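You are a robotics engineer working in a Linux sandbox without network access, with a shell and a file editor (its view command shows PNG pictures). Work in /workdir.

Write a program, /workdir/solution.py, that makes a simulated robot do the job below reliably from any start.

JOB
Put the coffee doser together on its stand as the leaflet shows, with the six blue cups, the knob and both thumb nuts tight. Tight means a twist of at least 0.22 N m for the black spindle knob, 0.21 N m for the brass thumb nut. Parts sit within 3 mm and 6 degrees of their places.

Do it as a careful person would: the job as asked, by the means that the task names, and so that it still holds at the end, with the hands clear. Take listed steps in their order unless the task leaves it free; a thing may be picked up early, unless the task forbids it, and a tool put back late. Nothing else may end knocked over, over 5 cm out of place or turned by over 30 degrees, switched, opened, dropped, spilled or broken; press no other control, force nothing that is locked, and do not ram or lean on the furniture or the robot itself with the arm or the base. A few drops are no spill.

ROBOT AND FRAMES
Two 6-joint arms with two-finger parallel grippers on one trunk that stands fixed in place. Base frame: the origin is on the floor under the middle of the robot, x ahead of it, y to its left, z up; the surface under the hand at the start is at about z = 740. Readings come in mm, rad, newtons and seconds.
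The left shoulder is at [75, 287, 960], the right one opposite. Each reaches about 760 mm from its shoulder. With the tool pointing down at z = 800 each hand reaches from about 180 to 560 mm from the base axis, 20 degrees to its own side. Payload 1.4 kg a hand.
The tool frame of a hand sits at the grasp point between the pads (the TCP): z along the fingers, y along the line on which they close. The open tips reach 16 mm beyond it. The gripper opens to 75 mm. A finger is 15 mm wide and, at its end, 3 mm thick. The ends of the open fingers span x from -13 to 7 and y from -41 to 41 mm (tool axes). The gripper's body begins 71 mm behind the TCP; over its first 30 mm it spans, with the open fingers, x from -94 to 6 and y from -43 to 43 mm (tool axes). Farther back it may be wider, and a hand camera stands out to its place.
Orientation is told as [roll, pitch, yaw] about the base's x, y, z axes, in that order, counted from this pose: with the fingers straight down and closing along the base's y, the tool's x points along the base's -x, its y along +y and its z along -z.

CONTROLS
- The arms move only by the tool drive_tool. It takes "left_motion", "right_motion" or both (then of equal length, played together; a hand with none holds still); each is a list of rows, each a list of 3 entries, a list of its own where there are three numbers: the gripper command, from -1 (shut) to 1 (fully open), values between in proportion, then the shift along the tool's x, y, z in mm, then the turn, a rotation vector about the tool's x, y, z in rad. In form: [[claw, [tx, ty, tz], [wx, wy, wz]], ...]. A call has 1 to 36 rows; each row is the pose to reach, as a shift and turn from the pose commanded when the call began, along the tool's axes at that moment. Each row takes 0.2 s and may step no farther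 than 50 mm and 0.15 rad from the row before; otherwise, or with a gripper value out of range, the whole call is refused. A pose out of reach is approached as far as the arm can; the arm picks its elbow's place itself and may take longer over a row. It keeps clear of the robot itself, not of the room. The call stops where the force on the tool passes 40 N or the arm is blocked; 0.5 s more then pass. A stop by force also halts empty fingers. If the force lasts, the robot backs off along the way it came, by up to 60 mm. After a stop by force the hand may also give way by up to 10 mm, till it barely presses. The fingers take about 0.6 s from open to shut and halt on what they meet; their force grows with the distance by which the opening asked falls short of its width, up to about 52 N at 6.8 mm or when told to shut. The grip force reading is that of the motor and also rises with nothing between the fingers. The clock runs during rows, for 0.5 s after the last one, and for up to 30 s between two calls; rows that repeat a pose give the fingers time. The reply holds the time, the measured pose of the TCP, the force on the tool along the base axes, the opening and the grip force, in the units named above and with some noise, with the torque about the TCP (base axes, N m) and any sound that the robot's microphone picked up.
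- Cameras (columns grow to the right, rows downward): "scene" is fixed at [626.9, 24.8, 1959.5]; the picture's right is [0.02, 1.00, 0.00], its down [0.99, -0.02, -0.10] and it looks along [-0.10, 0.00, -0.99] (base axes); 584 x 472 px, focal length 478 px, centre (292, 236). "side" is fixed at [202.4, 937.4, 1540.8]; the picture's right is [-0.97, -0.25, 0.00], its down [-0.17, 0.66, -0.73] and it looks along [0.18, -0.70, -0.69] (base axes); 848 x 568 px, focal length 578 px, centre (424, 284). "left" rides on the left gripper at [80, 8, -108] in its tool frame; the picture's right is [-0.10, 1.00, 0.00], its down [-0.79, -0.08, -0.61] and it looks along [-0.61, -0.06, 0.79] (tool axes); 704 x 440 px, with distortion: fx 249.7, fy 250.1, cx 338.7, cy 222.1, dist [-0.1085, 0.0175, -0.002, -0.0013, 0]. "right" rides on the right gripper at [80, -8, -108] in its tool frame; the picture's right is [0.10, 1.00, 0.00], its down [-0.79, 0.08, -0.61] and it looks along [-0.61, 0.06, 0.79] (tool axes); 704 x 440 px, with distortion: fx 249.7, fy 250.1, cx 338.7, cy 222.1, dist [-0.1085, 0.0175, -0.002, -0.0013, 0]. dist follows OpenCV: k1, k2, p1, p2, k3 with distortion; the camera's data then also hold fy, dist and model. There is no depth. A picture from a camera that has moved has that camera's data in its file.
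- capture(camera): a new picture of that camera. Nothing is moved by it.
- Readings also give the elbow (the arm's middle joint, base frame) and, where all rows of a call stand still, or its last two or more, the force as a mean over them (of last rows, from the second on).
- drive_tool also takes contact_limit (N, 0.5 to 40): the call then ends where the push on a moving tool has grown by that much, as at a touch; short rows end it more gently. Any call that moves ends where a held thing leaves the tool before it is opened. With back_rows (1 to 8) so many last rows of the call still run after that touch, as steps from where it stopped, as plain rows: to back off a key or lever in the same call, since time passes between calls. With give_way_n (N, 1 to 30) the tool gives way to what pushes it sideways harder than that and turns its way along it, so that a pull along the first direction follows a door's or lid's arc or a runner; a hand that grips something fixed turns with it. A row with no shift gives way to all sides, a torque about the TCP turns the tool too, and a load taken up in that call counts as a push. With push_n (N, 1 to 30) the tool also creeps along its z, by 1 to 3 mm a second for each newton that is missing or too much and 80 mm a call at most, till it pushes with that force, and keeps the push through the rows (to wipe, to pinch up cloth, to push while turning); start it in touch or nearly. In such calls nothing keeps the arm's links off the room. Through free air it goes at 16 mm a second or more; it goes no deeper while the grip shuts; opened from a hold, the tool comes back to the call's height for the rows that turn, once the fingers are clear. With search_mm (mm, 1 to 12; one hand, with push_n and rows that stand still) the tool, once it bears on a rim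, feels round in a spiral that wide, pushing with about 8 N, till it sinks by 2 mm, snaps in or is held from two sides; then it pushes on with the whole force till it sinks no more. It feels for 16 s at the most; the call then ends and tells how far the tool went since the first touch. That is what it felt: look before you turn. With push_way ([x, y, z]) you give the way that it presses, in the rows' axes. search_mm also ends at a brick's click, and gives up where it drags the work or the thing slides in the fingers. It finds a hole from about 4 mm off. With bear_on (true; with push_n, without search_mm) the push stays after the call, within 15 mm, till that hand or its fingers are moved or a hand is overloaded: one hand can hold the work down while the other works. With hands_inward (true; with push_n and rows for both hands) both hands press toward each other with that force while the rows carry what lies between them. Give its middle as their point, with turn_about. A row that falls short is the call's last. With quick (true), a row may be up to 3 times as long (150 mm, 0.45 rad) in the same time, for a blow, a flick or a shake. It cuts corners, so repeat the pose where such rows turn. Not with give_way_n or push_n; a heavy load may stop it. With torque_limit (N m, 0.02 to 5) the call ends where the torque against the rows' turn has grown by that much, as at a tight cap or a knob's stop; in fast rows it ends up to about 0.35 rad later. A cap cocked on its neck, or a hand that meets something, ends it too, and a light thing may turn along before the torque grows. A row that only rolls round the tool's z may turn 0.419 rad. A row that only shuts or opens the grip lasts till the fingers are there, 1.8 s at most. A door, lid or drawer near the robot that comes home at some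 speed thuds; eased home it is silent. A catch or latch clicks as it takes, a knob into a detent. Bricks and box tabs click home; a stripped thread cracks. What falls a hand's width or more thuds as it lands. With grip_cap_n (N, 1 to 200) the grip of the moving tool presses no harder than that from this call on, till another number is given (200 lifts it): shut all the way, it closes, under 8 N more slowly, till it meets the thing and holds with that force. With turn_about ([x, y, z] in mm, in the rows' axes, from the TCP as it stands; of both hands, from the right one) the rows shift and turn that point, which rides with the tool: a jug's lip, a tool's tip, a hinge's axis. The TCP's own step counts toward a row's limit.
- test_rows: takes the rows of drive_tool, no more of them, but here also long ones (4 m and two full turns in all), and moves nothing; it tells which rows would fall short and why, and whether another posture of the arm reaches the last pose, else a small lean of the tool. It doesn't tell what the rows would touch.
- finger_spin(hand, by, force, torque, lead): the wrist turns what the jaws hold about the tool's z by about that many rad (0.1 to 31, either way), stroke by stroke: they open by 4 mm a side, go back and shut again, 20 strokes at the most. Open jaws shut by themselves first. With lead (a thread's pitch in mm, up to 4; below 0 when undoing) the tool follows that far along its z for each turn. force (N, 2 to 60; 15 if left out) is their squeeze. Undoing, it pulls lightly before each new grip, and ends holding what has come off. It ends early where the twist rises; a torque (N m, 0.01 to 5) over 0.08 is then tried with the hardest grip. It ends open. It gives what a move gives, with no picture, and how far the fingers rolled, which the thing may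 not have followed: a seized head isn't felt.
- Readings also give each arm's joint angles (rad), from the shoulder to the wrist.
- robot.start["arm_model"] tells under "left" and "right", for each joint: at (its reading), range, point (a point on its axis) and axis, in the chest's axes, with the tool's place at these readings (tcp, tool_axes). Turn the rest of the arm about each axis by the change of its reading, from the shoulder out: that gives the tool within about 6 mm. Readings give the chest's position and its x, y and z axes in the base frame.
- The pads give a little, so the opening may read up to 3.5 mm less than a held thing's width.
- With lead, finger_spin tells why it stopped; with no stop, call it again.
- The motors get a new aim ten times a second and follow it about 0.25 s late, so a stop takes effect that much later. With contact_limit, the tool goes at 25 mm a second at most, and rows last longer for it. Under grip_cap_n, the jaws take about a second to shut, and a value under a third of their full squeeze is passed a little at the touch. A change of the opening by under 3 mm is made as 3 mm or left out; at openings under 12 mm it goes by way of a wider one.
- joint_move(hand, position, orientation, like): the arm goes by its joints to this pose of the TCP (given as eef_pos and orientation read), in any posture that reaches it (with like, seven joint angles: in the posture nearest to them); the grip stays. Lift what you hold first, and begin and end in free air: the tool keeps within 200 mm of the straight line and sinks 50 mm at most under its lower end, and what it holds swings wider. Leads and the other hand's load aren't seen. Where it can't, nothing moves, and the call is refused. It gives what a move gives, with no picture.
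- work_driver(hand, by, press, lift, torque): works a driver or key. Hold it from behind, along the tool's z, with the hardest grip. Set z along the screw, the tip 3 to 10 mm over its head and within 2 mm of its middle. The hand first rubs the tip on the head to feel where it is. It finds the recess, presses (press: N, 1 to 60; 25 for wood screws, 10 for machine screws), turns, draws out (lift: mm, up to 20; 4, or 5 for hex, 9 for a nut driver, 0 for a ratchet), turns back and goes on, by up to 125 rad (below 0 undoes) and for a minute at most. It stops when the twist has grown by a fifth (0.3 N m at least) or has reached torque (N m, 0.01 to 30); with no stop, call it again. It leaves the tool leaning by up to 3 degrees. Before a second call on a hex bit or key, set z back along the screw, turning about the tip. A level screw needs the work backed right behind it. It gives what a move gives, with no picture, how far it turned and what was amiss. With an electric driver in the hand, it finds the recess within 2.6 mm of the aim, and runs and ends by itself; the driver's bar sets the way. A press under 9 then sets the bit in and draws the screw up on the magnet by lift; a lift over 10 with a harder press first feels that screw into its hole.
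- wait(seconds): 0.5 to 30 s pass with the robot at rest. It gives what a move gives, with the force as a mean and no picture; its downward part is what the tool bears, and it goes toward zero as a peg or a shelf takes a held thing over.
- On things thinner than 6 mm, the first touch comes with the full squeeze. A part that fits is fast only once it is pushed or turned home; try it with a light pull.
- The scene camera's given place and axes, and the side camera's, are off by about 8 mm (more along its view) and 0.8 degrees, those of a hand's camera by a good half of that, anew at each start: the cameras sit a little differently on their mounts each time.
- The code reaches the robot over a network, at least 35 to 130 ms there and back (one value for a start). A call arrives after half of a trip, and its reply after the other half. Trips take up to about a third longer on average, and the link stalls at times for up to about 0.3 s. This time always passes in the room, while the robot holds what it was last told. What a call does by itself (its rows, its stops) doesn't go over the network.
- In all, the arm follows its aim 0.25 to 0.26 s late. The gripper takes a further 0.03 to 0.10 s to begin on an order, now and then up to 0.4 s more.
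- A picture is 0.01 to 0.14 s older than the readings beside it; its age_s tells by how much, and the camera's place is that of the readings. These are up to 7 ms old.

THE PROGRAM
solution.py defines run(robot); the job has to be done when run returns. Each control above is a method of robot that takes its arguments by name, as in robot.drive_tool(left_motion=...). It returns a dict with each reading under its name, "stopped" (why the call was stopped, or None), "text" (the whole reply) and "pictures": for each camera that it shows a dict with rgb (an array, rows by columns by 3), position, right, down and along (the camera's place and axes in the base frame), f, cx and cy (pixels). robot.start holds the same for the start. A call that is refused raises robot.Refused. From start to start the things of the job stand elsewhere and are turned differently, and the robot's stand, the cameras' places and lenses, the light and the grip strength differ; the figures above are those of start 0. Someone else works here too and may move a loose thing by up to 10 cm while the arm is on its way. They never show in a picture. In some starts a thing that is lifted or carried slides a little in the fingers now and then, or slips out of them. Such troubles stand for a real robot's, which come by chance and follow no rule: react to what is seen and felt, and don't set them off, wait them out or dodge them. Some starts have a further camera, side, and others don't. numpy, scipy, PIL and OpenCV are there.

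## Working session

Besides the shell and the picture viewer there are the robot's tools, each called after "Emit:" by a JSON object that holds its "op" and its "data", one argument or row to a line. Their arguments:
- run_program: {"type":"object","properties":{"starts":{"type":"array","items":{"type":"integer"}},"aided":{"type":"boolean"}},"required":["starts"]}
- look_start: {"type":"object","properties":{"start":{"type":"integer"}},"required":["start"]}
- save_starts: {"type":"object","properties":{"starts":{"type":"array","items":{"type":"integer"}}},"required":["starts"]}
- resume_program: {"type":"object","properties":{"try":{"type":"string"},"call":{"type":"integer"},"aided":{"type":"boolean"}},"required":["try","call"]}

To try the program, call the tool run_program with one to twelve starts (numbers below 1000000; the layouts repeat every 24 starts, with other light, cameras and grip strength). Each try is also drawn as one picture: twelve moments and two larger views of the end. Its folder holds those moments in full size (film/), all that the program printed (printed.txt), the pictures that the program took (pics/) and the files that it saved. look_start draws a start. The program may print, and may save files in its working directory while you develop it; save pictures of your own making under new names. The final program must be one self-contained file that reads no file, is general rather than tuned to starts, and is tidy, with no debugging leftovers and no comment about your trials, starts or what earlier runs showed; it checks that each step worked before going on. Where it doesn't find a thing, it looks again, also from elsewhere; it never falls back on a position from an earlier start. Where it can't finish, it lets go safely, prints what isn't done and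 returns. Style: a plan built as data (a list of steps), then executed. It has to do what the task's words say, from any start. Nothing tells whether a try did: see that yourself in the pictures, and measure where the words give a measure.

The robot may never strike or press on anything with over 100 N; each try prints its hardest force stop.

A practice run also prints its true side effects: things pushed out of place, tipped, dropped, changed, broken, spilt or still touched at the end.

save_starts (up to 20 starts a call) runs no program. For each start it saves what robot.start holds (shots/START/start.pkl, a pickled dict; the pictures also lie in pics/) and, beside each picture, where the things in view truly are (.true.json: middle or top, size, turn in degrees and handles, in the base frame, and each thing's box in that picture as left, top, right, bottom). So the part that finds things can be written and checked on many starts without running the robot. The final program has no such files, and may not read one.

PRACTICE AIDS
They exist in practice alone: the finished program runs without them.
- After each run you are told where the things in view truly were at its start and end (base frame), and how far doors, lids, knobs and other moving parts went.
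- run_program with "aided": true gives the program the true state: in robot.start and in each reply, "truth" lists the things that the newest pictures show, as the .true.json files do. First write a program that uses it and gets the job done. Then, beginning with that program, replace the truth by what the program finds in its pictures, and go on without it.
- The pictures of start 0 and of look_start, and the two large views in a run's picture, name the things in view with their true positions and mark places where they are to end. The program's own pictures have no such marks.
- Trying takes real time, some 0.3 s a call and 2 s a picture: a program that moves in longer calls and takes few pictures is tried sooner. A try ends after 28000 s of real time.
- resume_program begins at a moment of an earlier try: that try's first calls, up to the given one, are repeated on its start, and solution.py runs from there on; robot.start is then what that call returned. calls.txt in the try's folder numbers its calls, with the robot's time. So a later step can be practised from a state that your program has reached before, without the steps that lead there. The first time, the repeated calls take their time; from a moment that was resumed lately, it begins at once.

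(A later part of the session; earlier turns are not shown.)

View /workdir/tmp/m.png

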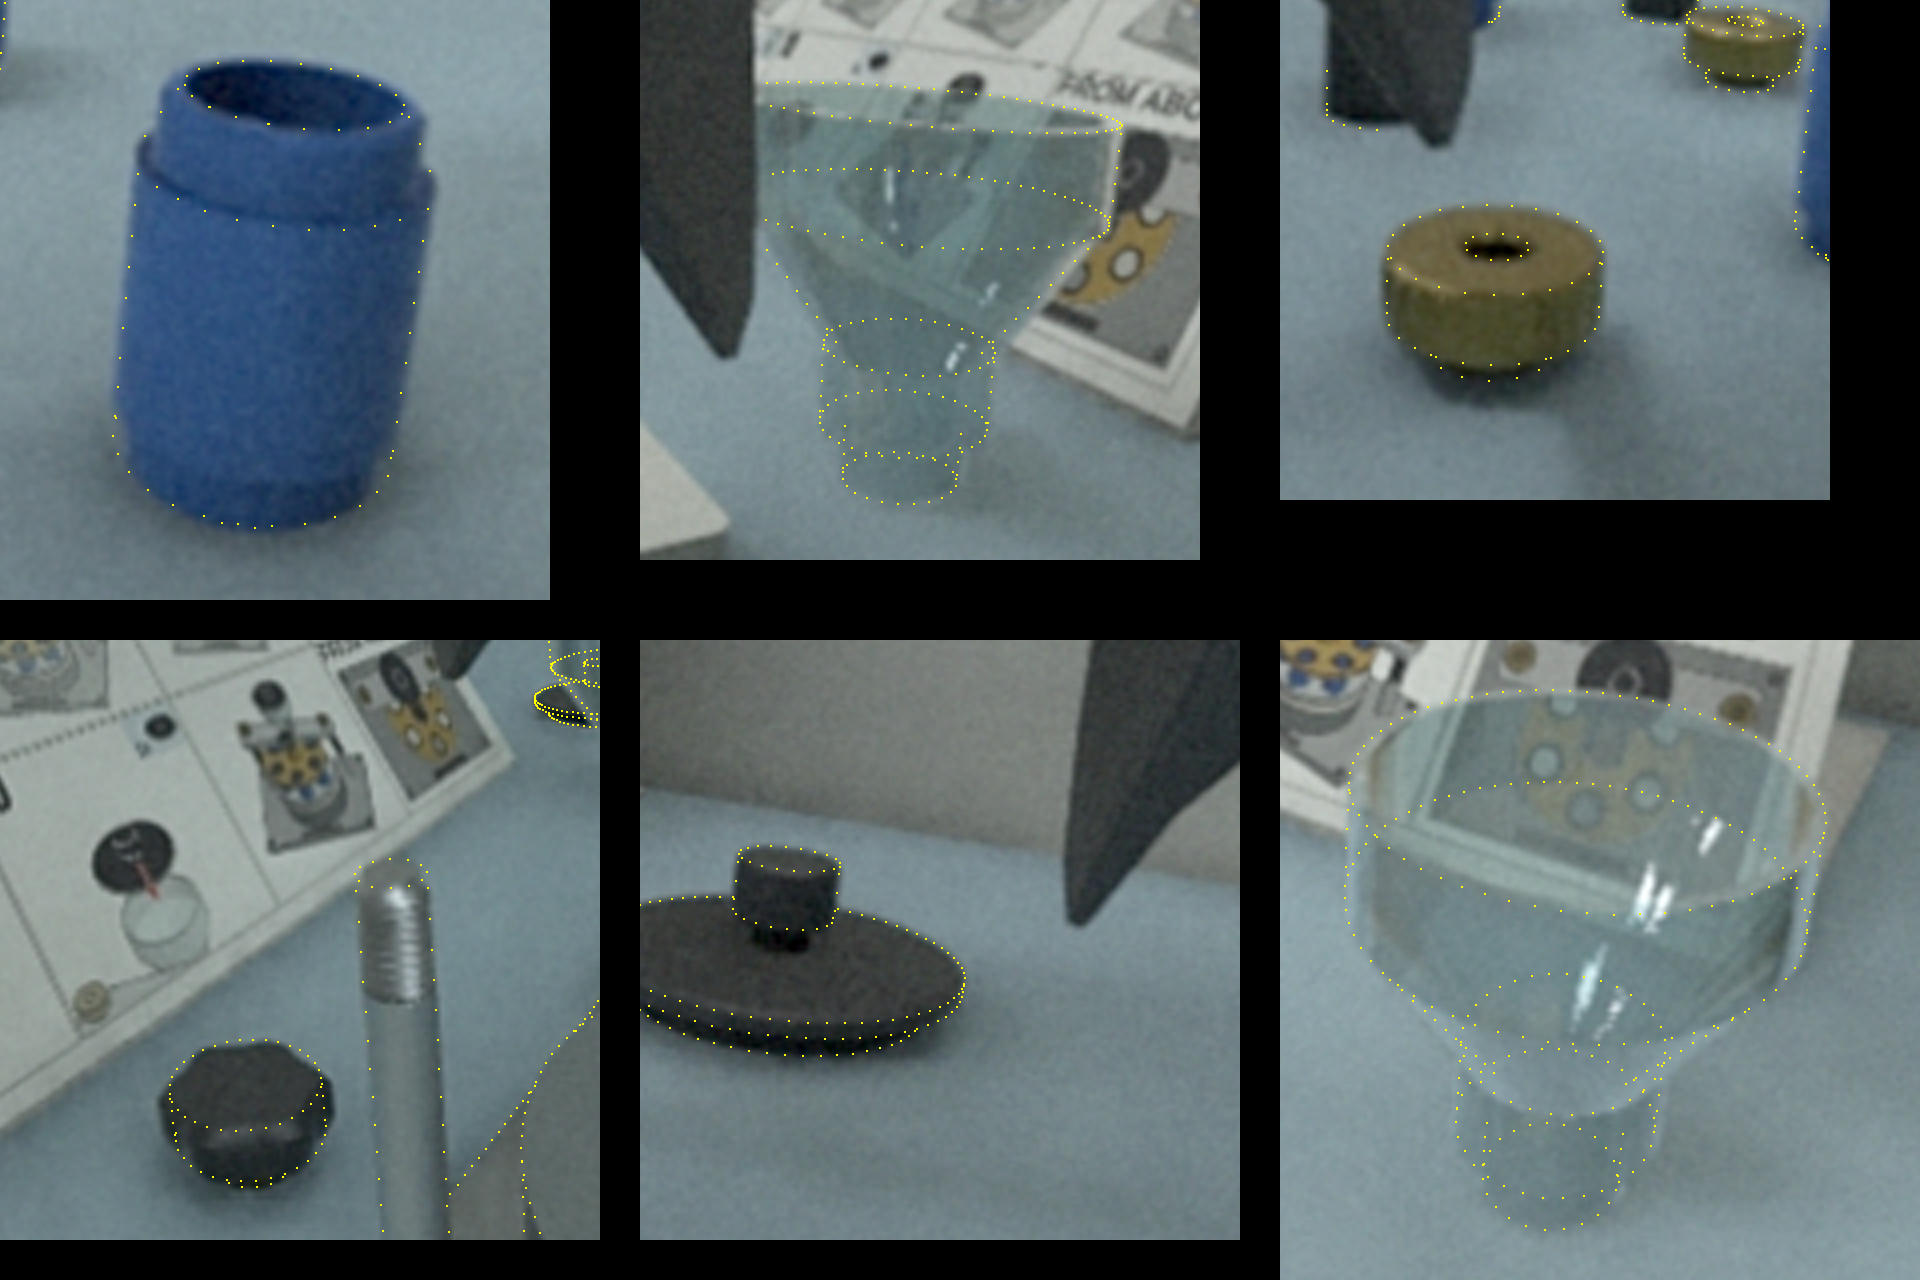

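```bash
cd /workdir; ls -la . dev tmp runs; cat dev/kin.py dev/base.py
```

```text
.:
total 44
drwxr-xr-x  8 agent agent 4096 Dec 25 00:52 .
drwxr-xr-x 22 root  root  4096 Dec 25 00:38 ..
drwxr-xr-x  2 agent agent 4096 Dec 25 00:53 dev
drwxr-xr-x  2 agent agent 4096 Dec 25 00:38 pics
drwxr-xr-x  7 agent agent 4096 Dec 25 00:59 runs
drwxr-xr-x 26 agent agent 4096 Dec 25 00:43 shots
-rw-r--r--  1 agent agent 4550 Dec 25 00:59 solution.py
drwxr-xr-x  3 agent agent 4096 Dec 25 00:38 start0
drwxr-xr-x  3 agent agent 4096 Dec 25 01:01 tmp

dev:
total 40
drwxr-xr-x 2 agent agent 4096 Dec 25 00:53 .
drwxr-xr-x 8 agent agent 4096 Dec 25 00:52 ..
-rw-r--r-- 1 agent agent 6549 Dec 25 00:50 ba.py
-rw-r--r-- 1 agent agent 1844 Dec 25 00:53 base.py
-rw-r--r-- 1 agent agent 1709 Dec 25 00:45 kin.py
-rw-r--r-- 1 agent agent 1033 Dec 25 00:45 mont.py
-rw-r--r-- 1 agent agent 2934 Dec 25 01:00 shapes.py
-rw-r--r-- 1 agent agent 7784 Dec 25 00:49 vis.py

runs:
total 28
drwxr-xr-x 7 agent agent 4096 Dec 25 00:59 .
drwxr-xr-x 8 agent agent 4096 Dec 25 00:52 ..
drwxr-xr-x 4 agent agent 4096 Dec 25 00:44 003_start0
drwxr-xr-x 4 agent agent 4096 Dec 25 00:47 004_start0
drwxr-xr-x 4 agent agent 4096 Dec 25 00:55 005_start0
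drwxr-xr-x 4 agent agent 4096 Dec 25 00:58 006_start12
drwxr-xr-x 4 agent agent 4096 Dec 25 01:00 007_start0

tmp:
total 15748
drwxr-xr-x 3 agent agent    4096 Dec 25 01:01 .
drwxr-xr-x 8 agent agent    4096 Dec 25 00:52 ..
-rw-r--r-- 1 agent agent     457 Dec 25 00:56 M0.pkl
-rw-r--r-- 1 agent agent 1219109 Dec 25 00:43 a.png
-rw-r--r-- 1 agent agent 1383624 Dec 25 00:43 b.png
-rw-r--r-- 1 agent agent    1080 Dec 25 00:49 b1.py
-rw-r--r-- 1 agent agent     993 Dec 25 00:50 b2.py
-rw-r--r-- 1 agent agent    1473 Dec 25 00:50 b3.py
-rw-r--r-- 1 agent agent    1749 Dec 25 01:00 b4.py
-rw-r--r-- 1 agent agent    8746 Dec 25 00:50 ba.pkl
-rw-r--r-- 1 agent agent   10399 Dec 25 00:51 ba2.pkl
-rw-r--r-- 1 agent agent   12777 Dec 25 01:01 ba3.pkl
-rw-r--r-- 1 agent agent    1963 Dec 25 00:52 c1.py
-rw-r--r-- 1 agent agent    1167 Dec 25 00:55 f1.py
-rw-r--r-- 1 agent agent    1045 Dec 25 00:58 f2.py
-rw-r--r-- 1 agent agent     790 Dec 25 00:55 g1.py
-rw-r--r-- 1 agent agent    1682 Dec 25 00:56 g2.py
-rw-r--r-- 1 agent agent    3327 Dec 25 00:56 g3.py
-rw-r--r-- 1 agent agent     336 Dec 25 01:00 g4.py
-rw-r--r-- 1 agent agent     712 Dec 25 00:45 k.py
-rw-r--r-- 1 agent agent     680 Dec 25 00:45 k2.py
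-rw-r--r-- 1 agent agent 1508280 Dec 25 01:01 m.png
-rw-r--r-- 1 agent agent 2372684 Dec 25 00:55 m2.png
-rw-r--r-- 1 agent agent  622649 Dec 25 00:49 objs.pkl
drwxr-xr-x 2 agent agent    4096 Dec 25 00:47 p4
-rw-r--r-- 1 agent agent 2123389 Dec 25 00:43 scenes0.png
-rw-r--r-- 1 agent agent 2310167 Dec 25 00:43 scenes1.png
-rw-r--r-- 1 agent agent 2166263 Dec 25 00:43 scenes2.png
-rw-r--r-- 1 agent agent 2286488 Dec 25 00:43 scenes3.png
import numpy as np
from scipy.spatial.transform import Rotation as Rot
R0=np.diag([-1.,1.,-1.])
SIDE={'left':1.0,'right':-1.0}
QLO=np.array([-2.58309,-1.53589,0.03491,-1.53589,0.03491,-2.05949]);QHI=np.array([3.01942,2.05949,3.05433,1.53589,3.10669,2.05949])
def Rx(a):c,s=np.cos(a),np.sin(a);return np.array([[1,0,0],[0,c,-s],[0,s,c]])
def Ry(a):c,s=np.cos(a),np.sin(a);return np.array([[c,0,s],[0,1,0],[-s,0,c]])
def Rz(a):c,s=np.cos(a),np.sin(a);return np.array([[c,-s,0],[s,c,0],[0,0,1]])
H=np.pi/2
def chain(hand,q):
    s=SIDE[hand]
    R1=Rz(-s*q[0]);p1=np.array([60,300*s,960.]);p2=p1+R1@[20,0,0]
    R2=R1@Ry(q[1]);p3=p2+R2@[0,0,264]
    R3=R2@Ry(q[2]-H);p4=p3+R3@[245,0,60]
    R4=R3@Ry(q[3]-H);p5=p4+R4@[0,0,-74]
    R5=R4@Rx(s*(q[4]-H));R6=R5@Rz(s*q[5])@R0
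    p=p5+R6@[44,0,166.3]
    return p,R6,np.array([p1,p2,p3,p4,p5,p5]),np.array([[0,0,-s],R1[:,1],R1[:,1],R1[:,1],s*R4[:,0],s*R5[:,2]])
def fk(hand,q): return chain(hand,q)[:2]
def ik(hand,p,R):
    s=SIDE[hand]
    w=np.asarray(p,float)-R@[44,0,166.3]-[60,300*s,960]
    az=np.arctan2(w[1],w[0]);M=Rz(-az)@R@R0
    a5=np.arcsin(np.clip(-M[1,2],-1,1));pitch=np.arctan2(M[0,2],M[2,2]);a6=np.arctan2(M[1,0],M[1,1])
    r=np.hypot(w[0],w[1])-20+74*np.sin(pitch);z=w[2]+74*np.cos(pitch)
    L1,L2=264.,np.hypot(245,60);D=np.hypot(r,z)
    c=(D*D-L1*L1-L2*L2)/(2*L1*L2)
    if abs(c)>=1:return None
    b=np.arccos(c);q2=np.arctan2(r,z)-np.arctan2(L2*np.sin(b),L1+L2*c)
    q3=b+np.arctan2(60,245)
    return np.array([-s*az,q2,q3,pitch-q2-(q3-H)+H,s*a5+H,s*a6])
def margin(q):
    if q is None:return -9
    return min((q-QLO).min(),(QHI-q).min(),q[2]-0.24-0.15)
def toolR(yaw,lean=0.0):
    return Rz(np.radians(yaw))@Ry(-np.radians(lean))@R0
import cv2, pickle, time
def rpy2R(o): return Rot.from_euler('xyz',o).as_matrix()@R0
def R2rpy(R): return Rot.from_matrix(R@R0.T).as_euler('xyz')
def rv(v): return Rot.from_rotvec(v).as_matrix()
def logR(R): return Rot.from_matrix(R).as_rotvec()
np.set_printoptions(precision=2,suppress=True,linewidth=200)
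LOG=[];TR=[]
class Arm:
    def __init__(s,robot,hand,st):
        s.robot=robot; s.hand=hand; s.last=st; s.claw=1.0
        s.cp,s.cR=s.pose()
    def pose(s,r=None):
        r=r or s.last
        return np.array(r[s.hand+'_eef_pos'],float),rpy2R(r[s.hand+'_orientation'])
    def q(s): return np.delete(s.last[s.hand+'_joint angles'],2)
    def rows(s,p,R,step=40,rstep=0.12,hold=0):
        d=s.cR.T@(np.array(p,float)-s.cp); w=logR(s.cR.T@R)
        n=int(max(1,np.ceil(np.linalg.norm(d)/step),np.ceil(np.linalg.norm(w)/rstep)))
        for k in range(1,n+1):
            if margin(ik(s.hand,s.cp+s.cR@d*k/n,s.cR@rv(w*k/n)))<0.01: print('UNREACHABLE',p,k,n); return None
        rows=[[s.claw,(d*k/n).tolist(),(w*k/n).tolist()] for k in range(1,n+1)]
        return rows+[rows[-1]]*hold
    def go(s,p,R,step=40,rstep=0.12,hold=0,**kw):
        rows=s.rows(p,R,step,rstep,hold)
        if rows is None: return None
        r=s.robot.drive_tool(**{s.hand+'_motion':rows},**kw)
        s.last=r; s.cp=np.array(p,float); s.cR=R
        q,Q=s.pose()
        TR.append((s.hand,np.array(p,float),R,q,Q,r['t'],r[s.hand+'_ft_force'],r['stopped']))
        return r
    def shot(s,cam=None,tag=''):
        r=s.robot.capture(camera=cam or s.hand)
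        LOG.append(dict(tag=tag,hand=s.hand,cam=cam or s.hand,pic=r['pictures'][cam or s.hand],truth=r.get('truth'),state={k:v for k,v in s.last.items() if k not in('pictures','truth')}))
        return r
def dump():
    pickle.dump(LOG,open('log.pkl','wb'));pickle.dump(TR,open('tr.pkl','wb'))
```

```bash
cd /workdir; cat dev/vis.py dev/shapes.py dev/ba.py dev/mont.py
```

```text
import numpy as np, cv2
from scipy.spatial.transform import Rotation as Rot


def unit(v):
    v = np.asarray(v, float)
    return v / (np.linalg.norm(v, axis=-1, keepdims=True) + 1e-12)


def expm(w):
    return cv2.Rodrigues(np.asarray(w, float))[0]


def logm(R):
    return Rot.from_matrix(R).as_rotvec()


def frame(p=(0, 0, 0), R=None):
    T = np.eye(4)
    T[:3, 3] = p
    if R is not None:
        T[:3, :3] = R
    return T


def flat(x, y, z, yaw=0.0):
    return frame((x, y, z), expm([0, 0, yaw]))


def inv(T):
    return frame(-T[:3, :3].T @ T[:3, 3], T[:3, :3].T)


def apply(T, P):
    return np.asarray(P, float) @ T[:3, :3].T + T[:3, 3]


def segment(a, b, gap):
    a, b = np.asarray(a, float), np.asarray(b, float)
    n = max(2, int(np.linalg.norm(b - a) / gap + 0.37))
    u = (np.arange(n)[:, None] + 0.5) / n
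    return a + u * (b - a), np.tile(unit(b - a), (n, 1))


class Round:
    """A cylinder or cone along z, perhaps with through holes; `show` names its visible edges: top, bottom, sides."""

    def __init__(self, z0, z1, r0, r1=None, at=(0, 0), holes=(), show='tbs'):
        self.z0, self.z1, self.r0, self.r1 = z0, z1, r0, r0 if r1 is None else r1
        self.at, self.holes, self.show = np.array(at, float), holes, show

    def edges(self, eye, gap):
        out = []
        for key, z, r in (('b', self.z0, self.r0), ('t', self.z1, self.r1)):
            if key in self.show:
                n = max(12, int(2 * np.pi * r / gap + 0.37))
                a = np.arange(n) * 2 * np.pi / n
                c, s = np.cos(a), np.sin(a)
                out.append((np.c_[self.at[0] + r * c, self.at[1] + r * s, np.full(n, z)], np.c_[-s, c, 0 * a]))
        if 's' in self.show:
            d = eye[:2] - self.at
            k = (self.r0 + (self.r1 - self.r0) * (eye[2] - self.z0) / (self.z1 - self.z0)) / (np.hypot(*d) + 1e-9)
            if abs(k) < 1:
                for a in np.arctan2(d[1], d[0]) + np.arccos(k) * np.array([1, -1]):
                    u = np.array([np.cos(a), np.sin(a)])
                    out.append(segment([*(self.at + self.r0 * u), self.z0], [*(self.at + self.r1 * u), self.z1], gap))
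        for hole in self.holes:
            out += hole.edges(eye, gap)
        return out

    def span(self, P, D, lo, hi, shrink):
        k = (self.r1 - self.r0) / (self.z1 - self.z0)
        r, dr = self.r0 + k * (P[:, 2] - self.z0) - shrink, k * D[:, 2]
        p, d = P[:, :2] - self.at, D[:, :2]
        a = np.maximum((d * d).sum(1) - dr * dr, 1e-6)
        b, c = (p * d).sum(1) - r * dr, (p * p).sum(1) - r * r
        disc = b * b - a * c
        root = np.sqrt(np.maximum(disc, 0))
        return np.maximum(lo, (-b - root) / a), np.where(disc > 0, np.minimum(hi, (-b + root) / a), -1)

    def holds(self, P, grow):
        return np.hypot(*(P[:, :2] - self.at).T) < max(self.r0, self.r1) + grow

    def blocks(self, P, D, shrink=0.3):
        dz = np.where(np.abs(D[:, 2]) < 1e-9, 1e-9, D[:, 2])
        t0, t1 = (self.z0 + shrink - P[:, 2]) / dz, (self.z1 - shrink - P[:, 2]) / dz
        lo, hi = self.span(P, D, np.maximum(np.minimum(t0, t1), 0), np.minimum(np.maximum(t0, t1), 1), shrink)
        hit = lo < hi
        if self.holes and hit.any():
            i = np.flatnonzero(hit)
            A, B = P[i] + lo[i, None] * D[i], P[i] + hi[i, None] * D[i]
            for hole in self.holes:
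                hit[i[hole.holds(A, shrink) & hole.holds(B, shrink)]] = False
        return hit


class Prism(Round):
    """A convex outline (counter-clockwise) raised along z."""

    def __init__(self, z0, z1, corners, holes=(), show='tbs'):
        self.z0, self.z1, self.corners, self.holes, self.show = z0, z1, np.array(corners, float), holes, show
        e = unit(np.roll(self.corners, -1, 0) - self.corners)
        self.normals = np.c_[e[:, 1], -e[:, 0]]
        self.offsets = (self.normals * self.corners).sum(1)

    def edges(self, eye, gap):
        out = []
        for a, b in zip(self.corners, np.roll(self.corners, -1, 0)):
            out += [segment([*a, z], [*b, z], gap) for key, z in (('b', self.z0), ('t', self.z1)) if key in self.show]
            if 's' in self.show:
                out.append(segment([*a, self.z0], [*a, self.z1], gap))
        for hole in self.holes:
            out += hole.edges(eye, gap)
        return out

    def span(self, P, D, lo, hi, shrink):
        return clip(P[:, :2] @ self.normals.T - self.offsets + shrink, D[:, :2] @ self.normals.T, lo, hi)

    def holds(self, P, grow):
        return (P[:, :2] @ self.normals.T - self.offsets).max(1) < grow


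def clip(dist, rate, lo, hi):
    """The part of each ray that lies behind all the given planes."""
    rate = np.where(np.abs(rate) < 1e-9, 1e-9, rate)
    t = -dist / rate
    return np.maximum(lo, np.where(rate < 0, t, -np.inf).max(1)), np.minimum(hi, np.where(rate > 0, t, np.inf).min(1))


def ring(r, n=6, turn=0.0):
    a = turn + np.arange(n) * 2 * np.pi / n
    return r * np.c_[np.cos(a), np.sin(a)]


def box(x0, x1, y0, y1):
    return [(x0, y0), (x1, y0), (x1, y1), (x0, y1)]


def outline(shape, eye, gap):
    parts = [e for solid in shape for e in solid.edges(eye, gap)]
    return np.vstack([p for p, _ in parts]), np.vstack([t for _, t in parts])


def hidden(shape, P, eye):
    D = eye - P
    hit = np.zeros(len(P), bool)
    for solid in shape:
        hit |= solid.blocks(P, D)
    return hit


class View:
    """One picture with its lens."""

    def __init__(self, pic):
        self.rgb = np.asarray(pic['rgb'])
        self.h, self.w = self.rgb.shape[:2]
        self.f = np.array([pic['f'], pic.get('fy', pic['f'])], float)
        self.c = np.array([pic['cx'], pic['cy']], float) + CENTRE
        self.dist = np.array(pic.get('dist', np.zeros(5)), float)
        axes = np.array([pic['right'], pic['down'], pic['along']], float).T
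        self.given = frame(pic['position'], Rot.from_matrix(axes).as_matrix())
        self.pose = self.given.copy()
        self.img = cv2.GaussianBlur(np.log(self.rgb.astype(np.float32) + 14), (0, 0), 0.6)
        self.gx = cv2.Sobel(self.img, cv2.CV_32F, 1, 0, scale=1 / 8)
        self.gy = cv2.Sobel(self.img, cv2.CV_32F, 0, 1, scale=1 / 8)
        self.noise = float(np.median(np.sqrt((self.gx[::3, ::3] ** 2).mean(2))))

    def project(self, P):
        """Pixels of points in the camera's frame."""
        z = np.maximum(P[..., 2], 1e-3)
        x, y = np.clip(P[..., 0] / z, -2.6, 2.6), np.clip(P[..., 1] / z, -2.6, 2.6)
        k1, k2, p1, p2, k3 = self.dist
        r2 = x * x + y * y
        k = 1 + r2 * (k1 + r2 * (k2 + r2 * k3))
        u = x * k + 2 * p1 * x * y + p2 * (r2 + 2 * x * x)
        v = y * k + p1 * (r2 + 2 * y * y) + 2 * p2 * x * y
        return np.stack([u, v], -1) * self.f + self.c

    def inside(self, uv, border=4):
        return (uv[..., 0] > border) & (uv[..., 0] < self.w - border) & (uv[..., 1] > border) & (uv[..., 1] < self.h - border)

    def sample(self, img, uv):
        uv = uv.astype(np.float32)
        return cv2.remap(img, uv[..., 0], uv[..., 1], cv2.INTER_LINEAR, borderMode=cv2.BORDER_REPLICATE)

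    def profiles(self, uv, normal, offsets):
        """Strength of the edge across each normal, at the given offsets along it."""
        tangent = np.c_[-normal[:, 1], normal[:, 0]]
        at = uv[:, None] + offsets[None, :, None] * normal[:, None]
        across = along = 0
        for s in (-1.3, 0, 1.3):
            gx, gy = self.sample(self.gx, at + s * tangent[:, None]), self.sample(self.gy, at + s * tangent[:, None])
            across = across + gx * normal[:, None, :1] + gy * normal[:, None, 1:]
            along = along + gx * tangent[:, None, :1] + gy * tangent[:, None, 1:]
        return np.sqrt((across ** 2).mean(2)) / 3, np.sqrt((along ** 2).mean(2)) / 3


CENTRE = 0.0
from vis import *
DIM=dict(
 bx0=-93.,bx1=93.,by=126.,bh=10.,dr=76.,dh=40.,ox=-50.,orad=14.,pinx=0.,piny=62.,pinr=3.,pinh=46.,
 s1r=8.,s1h=62.,hexr=8.,hexh=110.,hext=0.,thr=5.,thh=126.,postx=50.,posty=97.,pfr=10.,pfh=60.,prr=4.,prh=130.,
 lx0=-88.,lx1=-76.,ly=48.,
 plr=78.,plh=8.,plhr=12.,plhh=22.,plb=8.5,plo=14.,plox=50.,plpy=62.,plpr=4.,
 ror=74.,roh=6.,rohr=17.,rohh=36.,rohex=9.,roc=50.,rocr=15.,
 gor=74.,goh=6.,gohr=14.,gohh=24.,gohex=9.,goc=50.,gocr=15.,
 cur=16.5,cus=14.5,cuh0=7.,cuh1=37.,cuh=44.,cub=12.5,
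 spr=11.,sph=45.,spb=4.5, nur=14.,nuh=15.,nuh0=6.,nur0=9.,nub=4.,
 brl=114.,brw=23.,brh=12.,brc=14.,brp=97.,brpr=4.5,
 lir=42.,lih0=5.,lih1=10.,lir0=37.,likr=12.,lih=31.,
 hor=40.5,hoh=84.,hoh2=62.,hoh1=25.,hor1=17.,hor0=13.5,hoh0=18.,
 knr=20.,knh=22.,knh0=9.,knr0=10.)
def shapes(d):
    g=type('D',(),d)
    S={}
    S['stand']=[Prism(0,g.bh,box(g.bx0,g.bx1,-g.by,g.by)),Prism(g.bh-.5,g.bh+.3,box(g.lx0,g.lx1,-g.ly,g.ly),show='t'),
        Round(g.bh,g.dh,g.dr,holes=[Round(g.bh,g.dh,g.orad,at=(g.ox,0),show='t')]),Round(g.dh,g.pinh,g.pinr,at=(g.pinx,g.piny),show='ts'),
        Round(g.dh,g.s1h,g.s1r,show='ts'),Prism(g.s1h,g.hexh,ring(g.hexr,6,g.hext),show='ts'),Round(g.hexh,g.thh,g.thr,show='ts')]
    for s in(1,-1): S['stand']+=[Round(g.bh,g.pfh,g.pfr,at=(g.postx,s*g.posty)),Round(g.pfh,g.prh,g.prr,at=(g.postx,s*g.posty),show='ts')]
    bore=[Round(0,g.plhh,g.plb,show='t')]
    S['plate']=[Round(0,g.plh,g.plr,holes=[Round(0,g.plh,g.plo,at=(-g.plox,0),show='tb'),Round(0,g.plh,g.plpr,at=(0,g.plpy),show='t')]),Round(g.plh,g.plhh,g.plhr,holes=bore)]
    S['rotor']=[Round(0,g.roh,g.ror,holes=[Round(0,g.roh,g.rocr,at=c,show='tb') for c in ring(g.roc)]),Round(g.roh,g.rohh,g.rohr,holes=[Prism(0,g.rohh,ring(g.rohex),show='t')])]
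    S['disc']=[Round(0,g.goh,g.gor,holes=[Round(0,g.goh,g.gocr,at=c,show='tb') for c in ring(g.goc)]),Round(g.goh,g.gohh,g.gohr,holes=[Prism(0,g.gohh,ring(g.gohex),show='t')])]
    S['cup']=[Round(0,g.cuh0,g.cus0,g.cus,show='bs'),Round(g.cuh0,g.cuh1,g.cur),Round(g.cuh1,g.cuh,g.cus,g.cus0,holes=[Round(0,g.cuh,g.cub,show='t')],show='ts')]
    S['spacer']=[Round(0,g.sph,g.spr,holes=[Round(0,g.sph,g.spb,show='t')])]
    S['nut']=[Round(0,g.nuh0,g.nur0,show='bs'),Round(g.nuh0,g.nuh,g.nur,holes=[Round(0,g.nuh,g.nub,show='t')])]
    c=5
    S['bridge']=[Prism(0,g.brh,[(-g.brl+c,-g.brw),(g.brl-c,-g.brw),(g.brl,-g.brw+c),(g.brl,g.brw-c),(g.brl-c,g.brw),(-g.brl+c,g.brw),(-g.brl,g.brw-c),(-g.brl,-g.brw+c)],show='tb',
        holes=[Round(0,g.brh,g.brc,show='tb')]+[Round(0,g.brh,g.brpr,at=(s*g.brp,0),show='t') for s in(1,-1)])]
    S['lid']=[Round(0,g.lih0,g.lir0,show='bs'),Round(g.lih0,g.lih1,g.lir),Round(g.lih2,g.lih,g.likr)]
    S['hopper']=[Round(0,g.hoh0,g.hor0,show='bs'),Round(g.hoh0,g.hoh1,g.hor1,show='tbs'),Round(g.hoh1,g.hoh2,g.hor2,g.hor,show='s'),Round(g.hoh2,g.hoh,g.hor)]
    S['knob']=[Round(0,g.knh0,g.knr0,show='bs'),Round(g.knh0,g.knh,g.knr)]
    return S
import sys,pickle,json
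sys.path.insert(0,'/workdir/dev')
from shapes import *
import vis
NAMES={'white wear plate':'plate','cup rotor':'rotor','blue dosing cup':'cup','gold top disc':'disc','black spacer':'spacer','hopper bridge':'bridge','clear hopper':'hopper','hopper lid':'lid','black spindle knob':'knob','brass thumb nut':'nut'}
def gripmask(v):
    g=cv2.cvtColor(v.rgb,cv2.COLOR_RGB2GRAY)
    return g
def model_points(v,objs,S,gap=3.0,mask=None):
    out=[]
    eye=v.pose[:3,3]
    for k,(n,T) in enumerate(objs):
        e=apply(inv(T),eye)
        P,Tn=outline(S[n],e,gap)
        W=apply(T,P); Pc=apply(inv(v.pose),W); uv=v.project(Pc)
        ok=v.inside(uv,6)&(Pc[:,2]>20)&(np.hypot(Pc[:,0],Pc[:,1])<2*Pc[:,2])
        if not ok.any(): continue
        for m,(n2,T2) in enumerate(objs):
            if n2=='hopper': continue
            i=np.flatnonzero(ok); ok[i[hidden(S[n2],apply(inv(T2),W[i]),apply(inv(T2),eye))]]=False
        if mask is not None:
            i=np.flatnonzero(ok); ok[i[mask[uv[i,1].astype(int),uv[i,0].astype(int)]>0]]=False
        i=np.flatnonzero(ok)
        if len(i)==0: continue
        t=unit(v.project(apply(inv(v.pose)@T,P[i]+0.1*Tn[i]))-uv[i])
        out.append(dict(k=k,i=i,P=P[i],W=W[i],uv=uv[i],n=np.c_[-t[:,1],t[:,0]],eye=e))
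    return out
def draw(v,uv,scale=2,crop=None,col=(255,255,0)):
    im=(255*(v.rgb/255.)**0.7).astype(np.uint8)
    im=cv2.resize(im,None,fx=scale,fy=scale,interpolation=cv2.INTER_CUBIC)
    for p in uv:
        q=np.round((p+0.5)*scale-0.5).astype(int)
        if 0<=q[0]<im.shape[1]-1 and 0<=q[1]<im.shape[0]-1: im[q[1]:q[1]+(2 if scale>2 else 1)+0,q[0]:q[0]+2]=col
    if crop: im=im[crop[1]*scale:crop[3]*scale,crop[0]*scale:crop[2]*scale]
    return np.ascontiguousarray(im)
def match(v,uv,n,rng,sigma):
    offs=np.arange(-rng,rng+.01,0.5)
    g,h=v.profiles(uv,n,offs)
    s=np.maximum(g-h,0); s=s/(s+6*v.noise)
    pk=np.zeros_like(g,bool); pk[:,1:-1]=(g[:,1:-1]>=g[:,:-2])&(g[:,1:-1]>g[:,2:])
    sub=np.zeros_like(g); den=g[:,:-2]-2*g[:,1:-1]+g[:,2:]; sub[:,1:-1]=np.clip(0.25*(g[:,:-2]-g[:,2:])/np.minimum(den,-1e-9),-.25,.25)
    o=offs+sub
    w=pk*s**2*np.exp(-o**2/2/sigma**2)
    W=w.sum(1); return (w*o).sum(1)/(W+1e-9),W/(W+0.12)
def twist(T,x): return frame(T[:3,3]+x[:3],expm(x[3:])@T[:3,:3])
def fitcam(v,objs,S,mask,sig=(6,4,3,2,1.5,1,1),use=None):
    for s in sig:
        m=[a for a in model_points(v,objs,S,3.0,mask) if use is None or objs[a['k']][0] in use]
        if not m: return 0
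        W=np.vstack([a['W'] for a in m]);uv=np.vstack([a['uv'] for a in m]);n=np.vstack([a['n'] for a in m])
        r,w=match(v,uv,n,np.ceil(2.5*s),s)
        J=np.array([((v.project(apply(inv(twist(v.pose,e)),W))-uv)*n).sum(1)/1e-4 for e in np.eye(6)*1e-4]).T
        x=np.linalg.solve((J.T*w)@J+np.diag([.05]*3+[500]*3)*s*s,(J.T*w)@r)
        v.pose=twist(v.pose,x*(1.5 if s>2 else 1))
    return w.mean()
def coarse(v,objs,S,mask,use=None,rng=0.11):
    m=[a for a in model_points(v,objs,S,5.0,mask) if use is None or objs[a['k']][0] in use]
    W=np.vstack([a['W'] for a in m]);n=np.vstack([a['n'] for a in m])
    gx=cv2.GaussianBlur(v.gx,(0,0),1);gy=cv2.GaussianBlur(v.gy,(0,0),1)
    maps=[]
    for k in range(8):
        c,s=np.cos(k*np.pi/8),np.sin(k*np.pi/8)
        e=np.maximum(np.sqrt(((gx*c+gy*s)**2).mean(2))-np.sqrt(((-gx*s+gy*c)**2).mean(2)),0); e=e/(e+4*v.noise)
        e=cv2.GaussianBlur(e,(0,0),1.5); maps.append(e-cv2.blur(e,(21,21)))
    maps=np.array(maps); b=np.round(np.arctan2(n[:,1],n[:,0])/(np.pi/8)).astype(int)%8
    best=(-1,None)
    from scipy.optimize import minimize
    def sc(x):
        uv=v.project(apply(inv(twist(v.pose,x)),W)); ok=v.inside(uv); u=np.round(uv[ok]).astype(int)
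        return maps[b[ok],u[:,1],u[:,0]].sum()
    rs=np.random.RandomState(0)
    X=np.c_[rs.randn(3000,3)*5,rs.randn(3000,3)*0.035]
    for it in range(5):
        s=np.array([sc(x) for x in X]); top=X[np.argsort(-s)[:20]]
        X=np.vstack([top,np.repeat(top,25,0)+np.c_[rs.randn(500,3)*4,rs.randn(500,3)*0.015]*0.7**it])
    v.pose=twist(v.pose,top[0]); return s.max()/len(W)
def bundle(V,objs,dim,masks,free,iters=6,sig=1.5,fixobj=(),verbose=True,posprior=0.3,objs0=None):
    """V: list of (view,cam). optimises cams, object x,y,yaw and dims"""
    objs0=objs0 or [(n,T.copy()) for n,T in objs]
    for it in range(iters):
        S=shapes(dim); nd=len(free); no=len(objs); N=nd+3*no+6*len(V)
        Sd=[]
        for k in free:
            d=dict(dim); d[k]+=1e-4; Sd.append(shapes(d))
        Hs=np.zeros((N,N)); b=np.zeros(N); tot=[]
        for vi,(v,c) in enumerate(V):
            Ci=inv(v.pose)
            for a in model_points(v,objs,S,2.5,masks[c]):
                n_,T=objs[a['k']]; uv,n=a['uv'],a['n']
                r,w=match(v,uv,n,np.ceil(2.5*sig),sig)
                cols=[];J=[]
                def dd(W,Cinv=Ci): return ((v.project(apply(Cinv,W))-uv)*n).sum(1)/1e-4
                for j,k in enumerate(free):
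                    if not owner(k,n_): continue
                    P=outline(Sd[j][n_],a['eye'],2.5)[0]
                    if len(P)<=a['i'].max() or np.abs(P[a['i']]-a['P']).max()>0.05: continue
                    cols.append(j);J.append(dd(apply(T,P[a['i']])))
                for j,e in enumerate(np.eye(6)[[0,1,5]]*1e-4): cols.append(nd+3*a['k']+j);J.append(dd(apply(twist(T,e),a['P'])))
                for j,e in enumerate(np.eye(6)*1e-4): cols.append(nd+3*no+6*vi+j);J.append(dd(a['W'],inv(twist(v.pose,e))))
                J=np.array(J); Hs[np.ix_(cols,cols)]+=(J*w)@J.T; b[cols]+=(J*w)@r; tot.append(np.c_[r,w])
        reg=np.r_[np.full(nd,2.0),np.tile([1,1,1e4],no),np.tile([.05]*3+[500]*3,len(V))]
        for k,(n_,T) in enumerate(objs):
            if n_!='stand':
                for j in(0,1): Hs[nd+3*k+j,nd+3*k+j]+=30/posprior**2; b[nd+3*k+j]+=30/posprior**2*(objs0[k][1][j,3]-T[j,3])
        x=np.linalg.solve(Hs+np.diag(reg),b)*1.5
        for j,k in enumerate(free): dim[k]+=x[j]*(0.1 if k=='hext' else 1)
        for k,(n_,T) in enumerate(objs): e=x[nd+3*k:nd+3*k+3]; objs[k]=(n_,twist(T,np.array([e[0],e[1],0,0,0,e[2]])))
        for vi,(v,c) in enumerate(V): v.pose=twist(v.pose,x[nd+3*no+6*vi:][:6])
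        tot=np.vstack(tot)
        if verbose: print(it,'rms %.3f w %.3f'%(np.sqrt((tot[:,0]**2*tot[:,1]).sum()/tot[:,1].sum()),tot[:,1].mean()))
def owner(k,n):
    pre={'plate':'pl','rotor':'ro','disc':'go','cup':'cu','spacer':'sp','nut':'nu','bridge':'br','lid':'li','hopper':'ho','knob':'kn'}
    return k[:2]==pre[n] if n in pre else k[:2] not in pre.values()
import sys
from PIL import Image, ImageDraw
def mont(files,out,cols=2,scale=1.0,crop=None,label=True):
    ims=[]
    for f in files:
        i=Image.open(f).convert('RGB') if isinstance(f,str) else Image.fromarray(f)
        if crop: i=i.crop(crop)
        if scale!=1: i=i.resize((int(i.width*scale),int(i.height*scale)),Image.LANCZOS)
        if label and isinstance(f,str): ImageDraw.Draw(i).text((3,3),f.split('/')[-1],fill=(255,255,0))
        ims.append(i)
    w=max(i.width for i in ims);h=max(i.height for i in ims)
    W=Image.new('RGB',(w*cols,h*((len(ims)+cols-1)//cols)))
    for k,i in enumerate(ims): W.paste(i,((k%cols)*w,(k//cols)*h))
    W.save(out)
if __name__=='__main__':
    import argparse
    a=argparse.ArgumentParser(); a.add_argument('files',nargs='+'); a.add_argument('-o',default='/workdir/tmp/m.png'); a.add_argument('-c',type=int,default=2); a.add_argument('-s',type=float,default=1); a.add_argument('-r')
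    a=a.parse_args(); mont(a.files,a.o,a.c,a.s,tuple(map(int,a.r.split(','))) if a.r else None)
```

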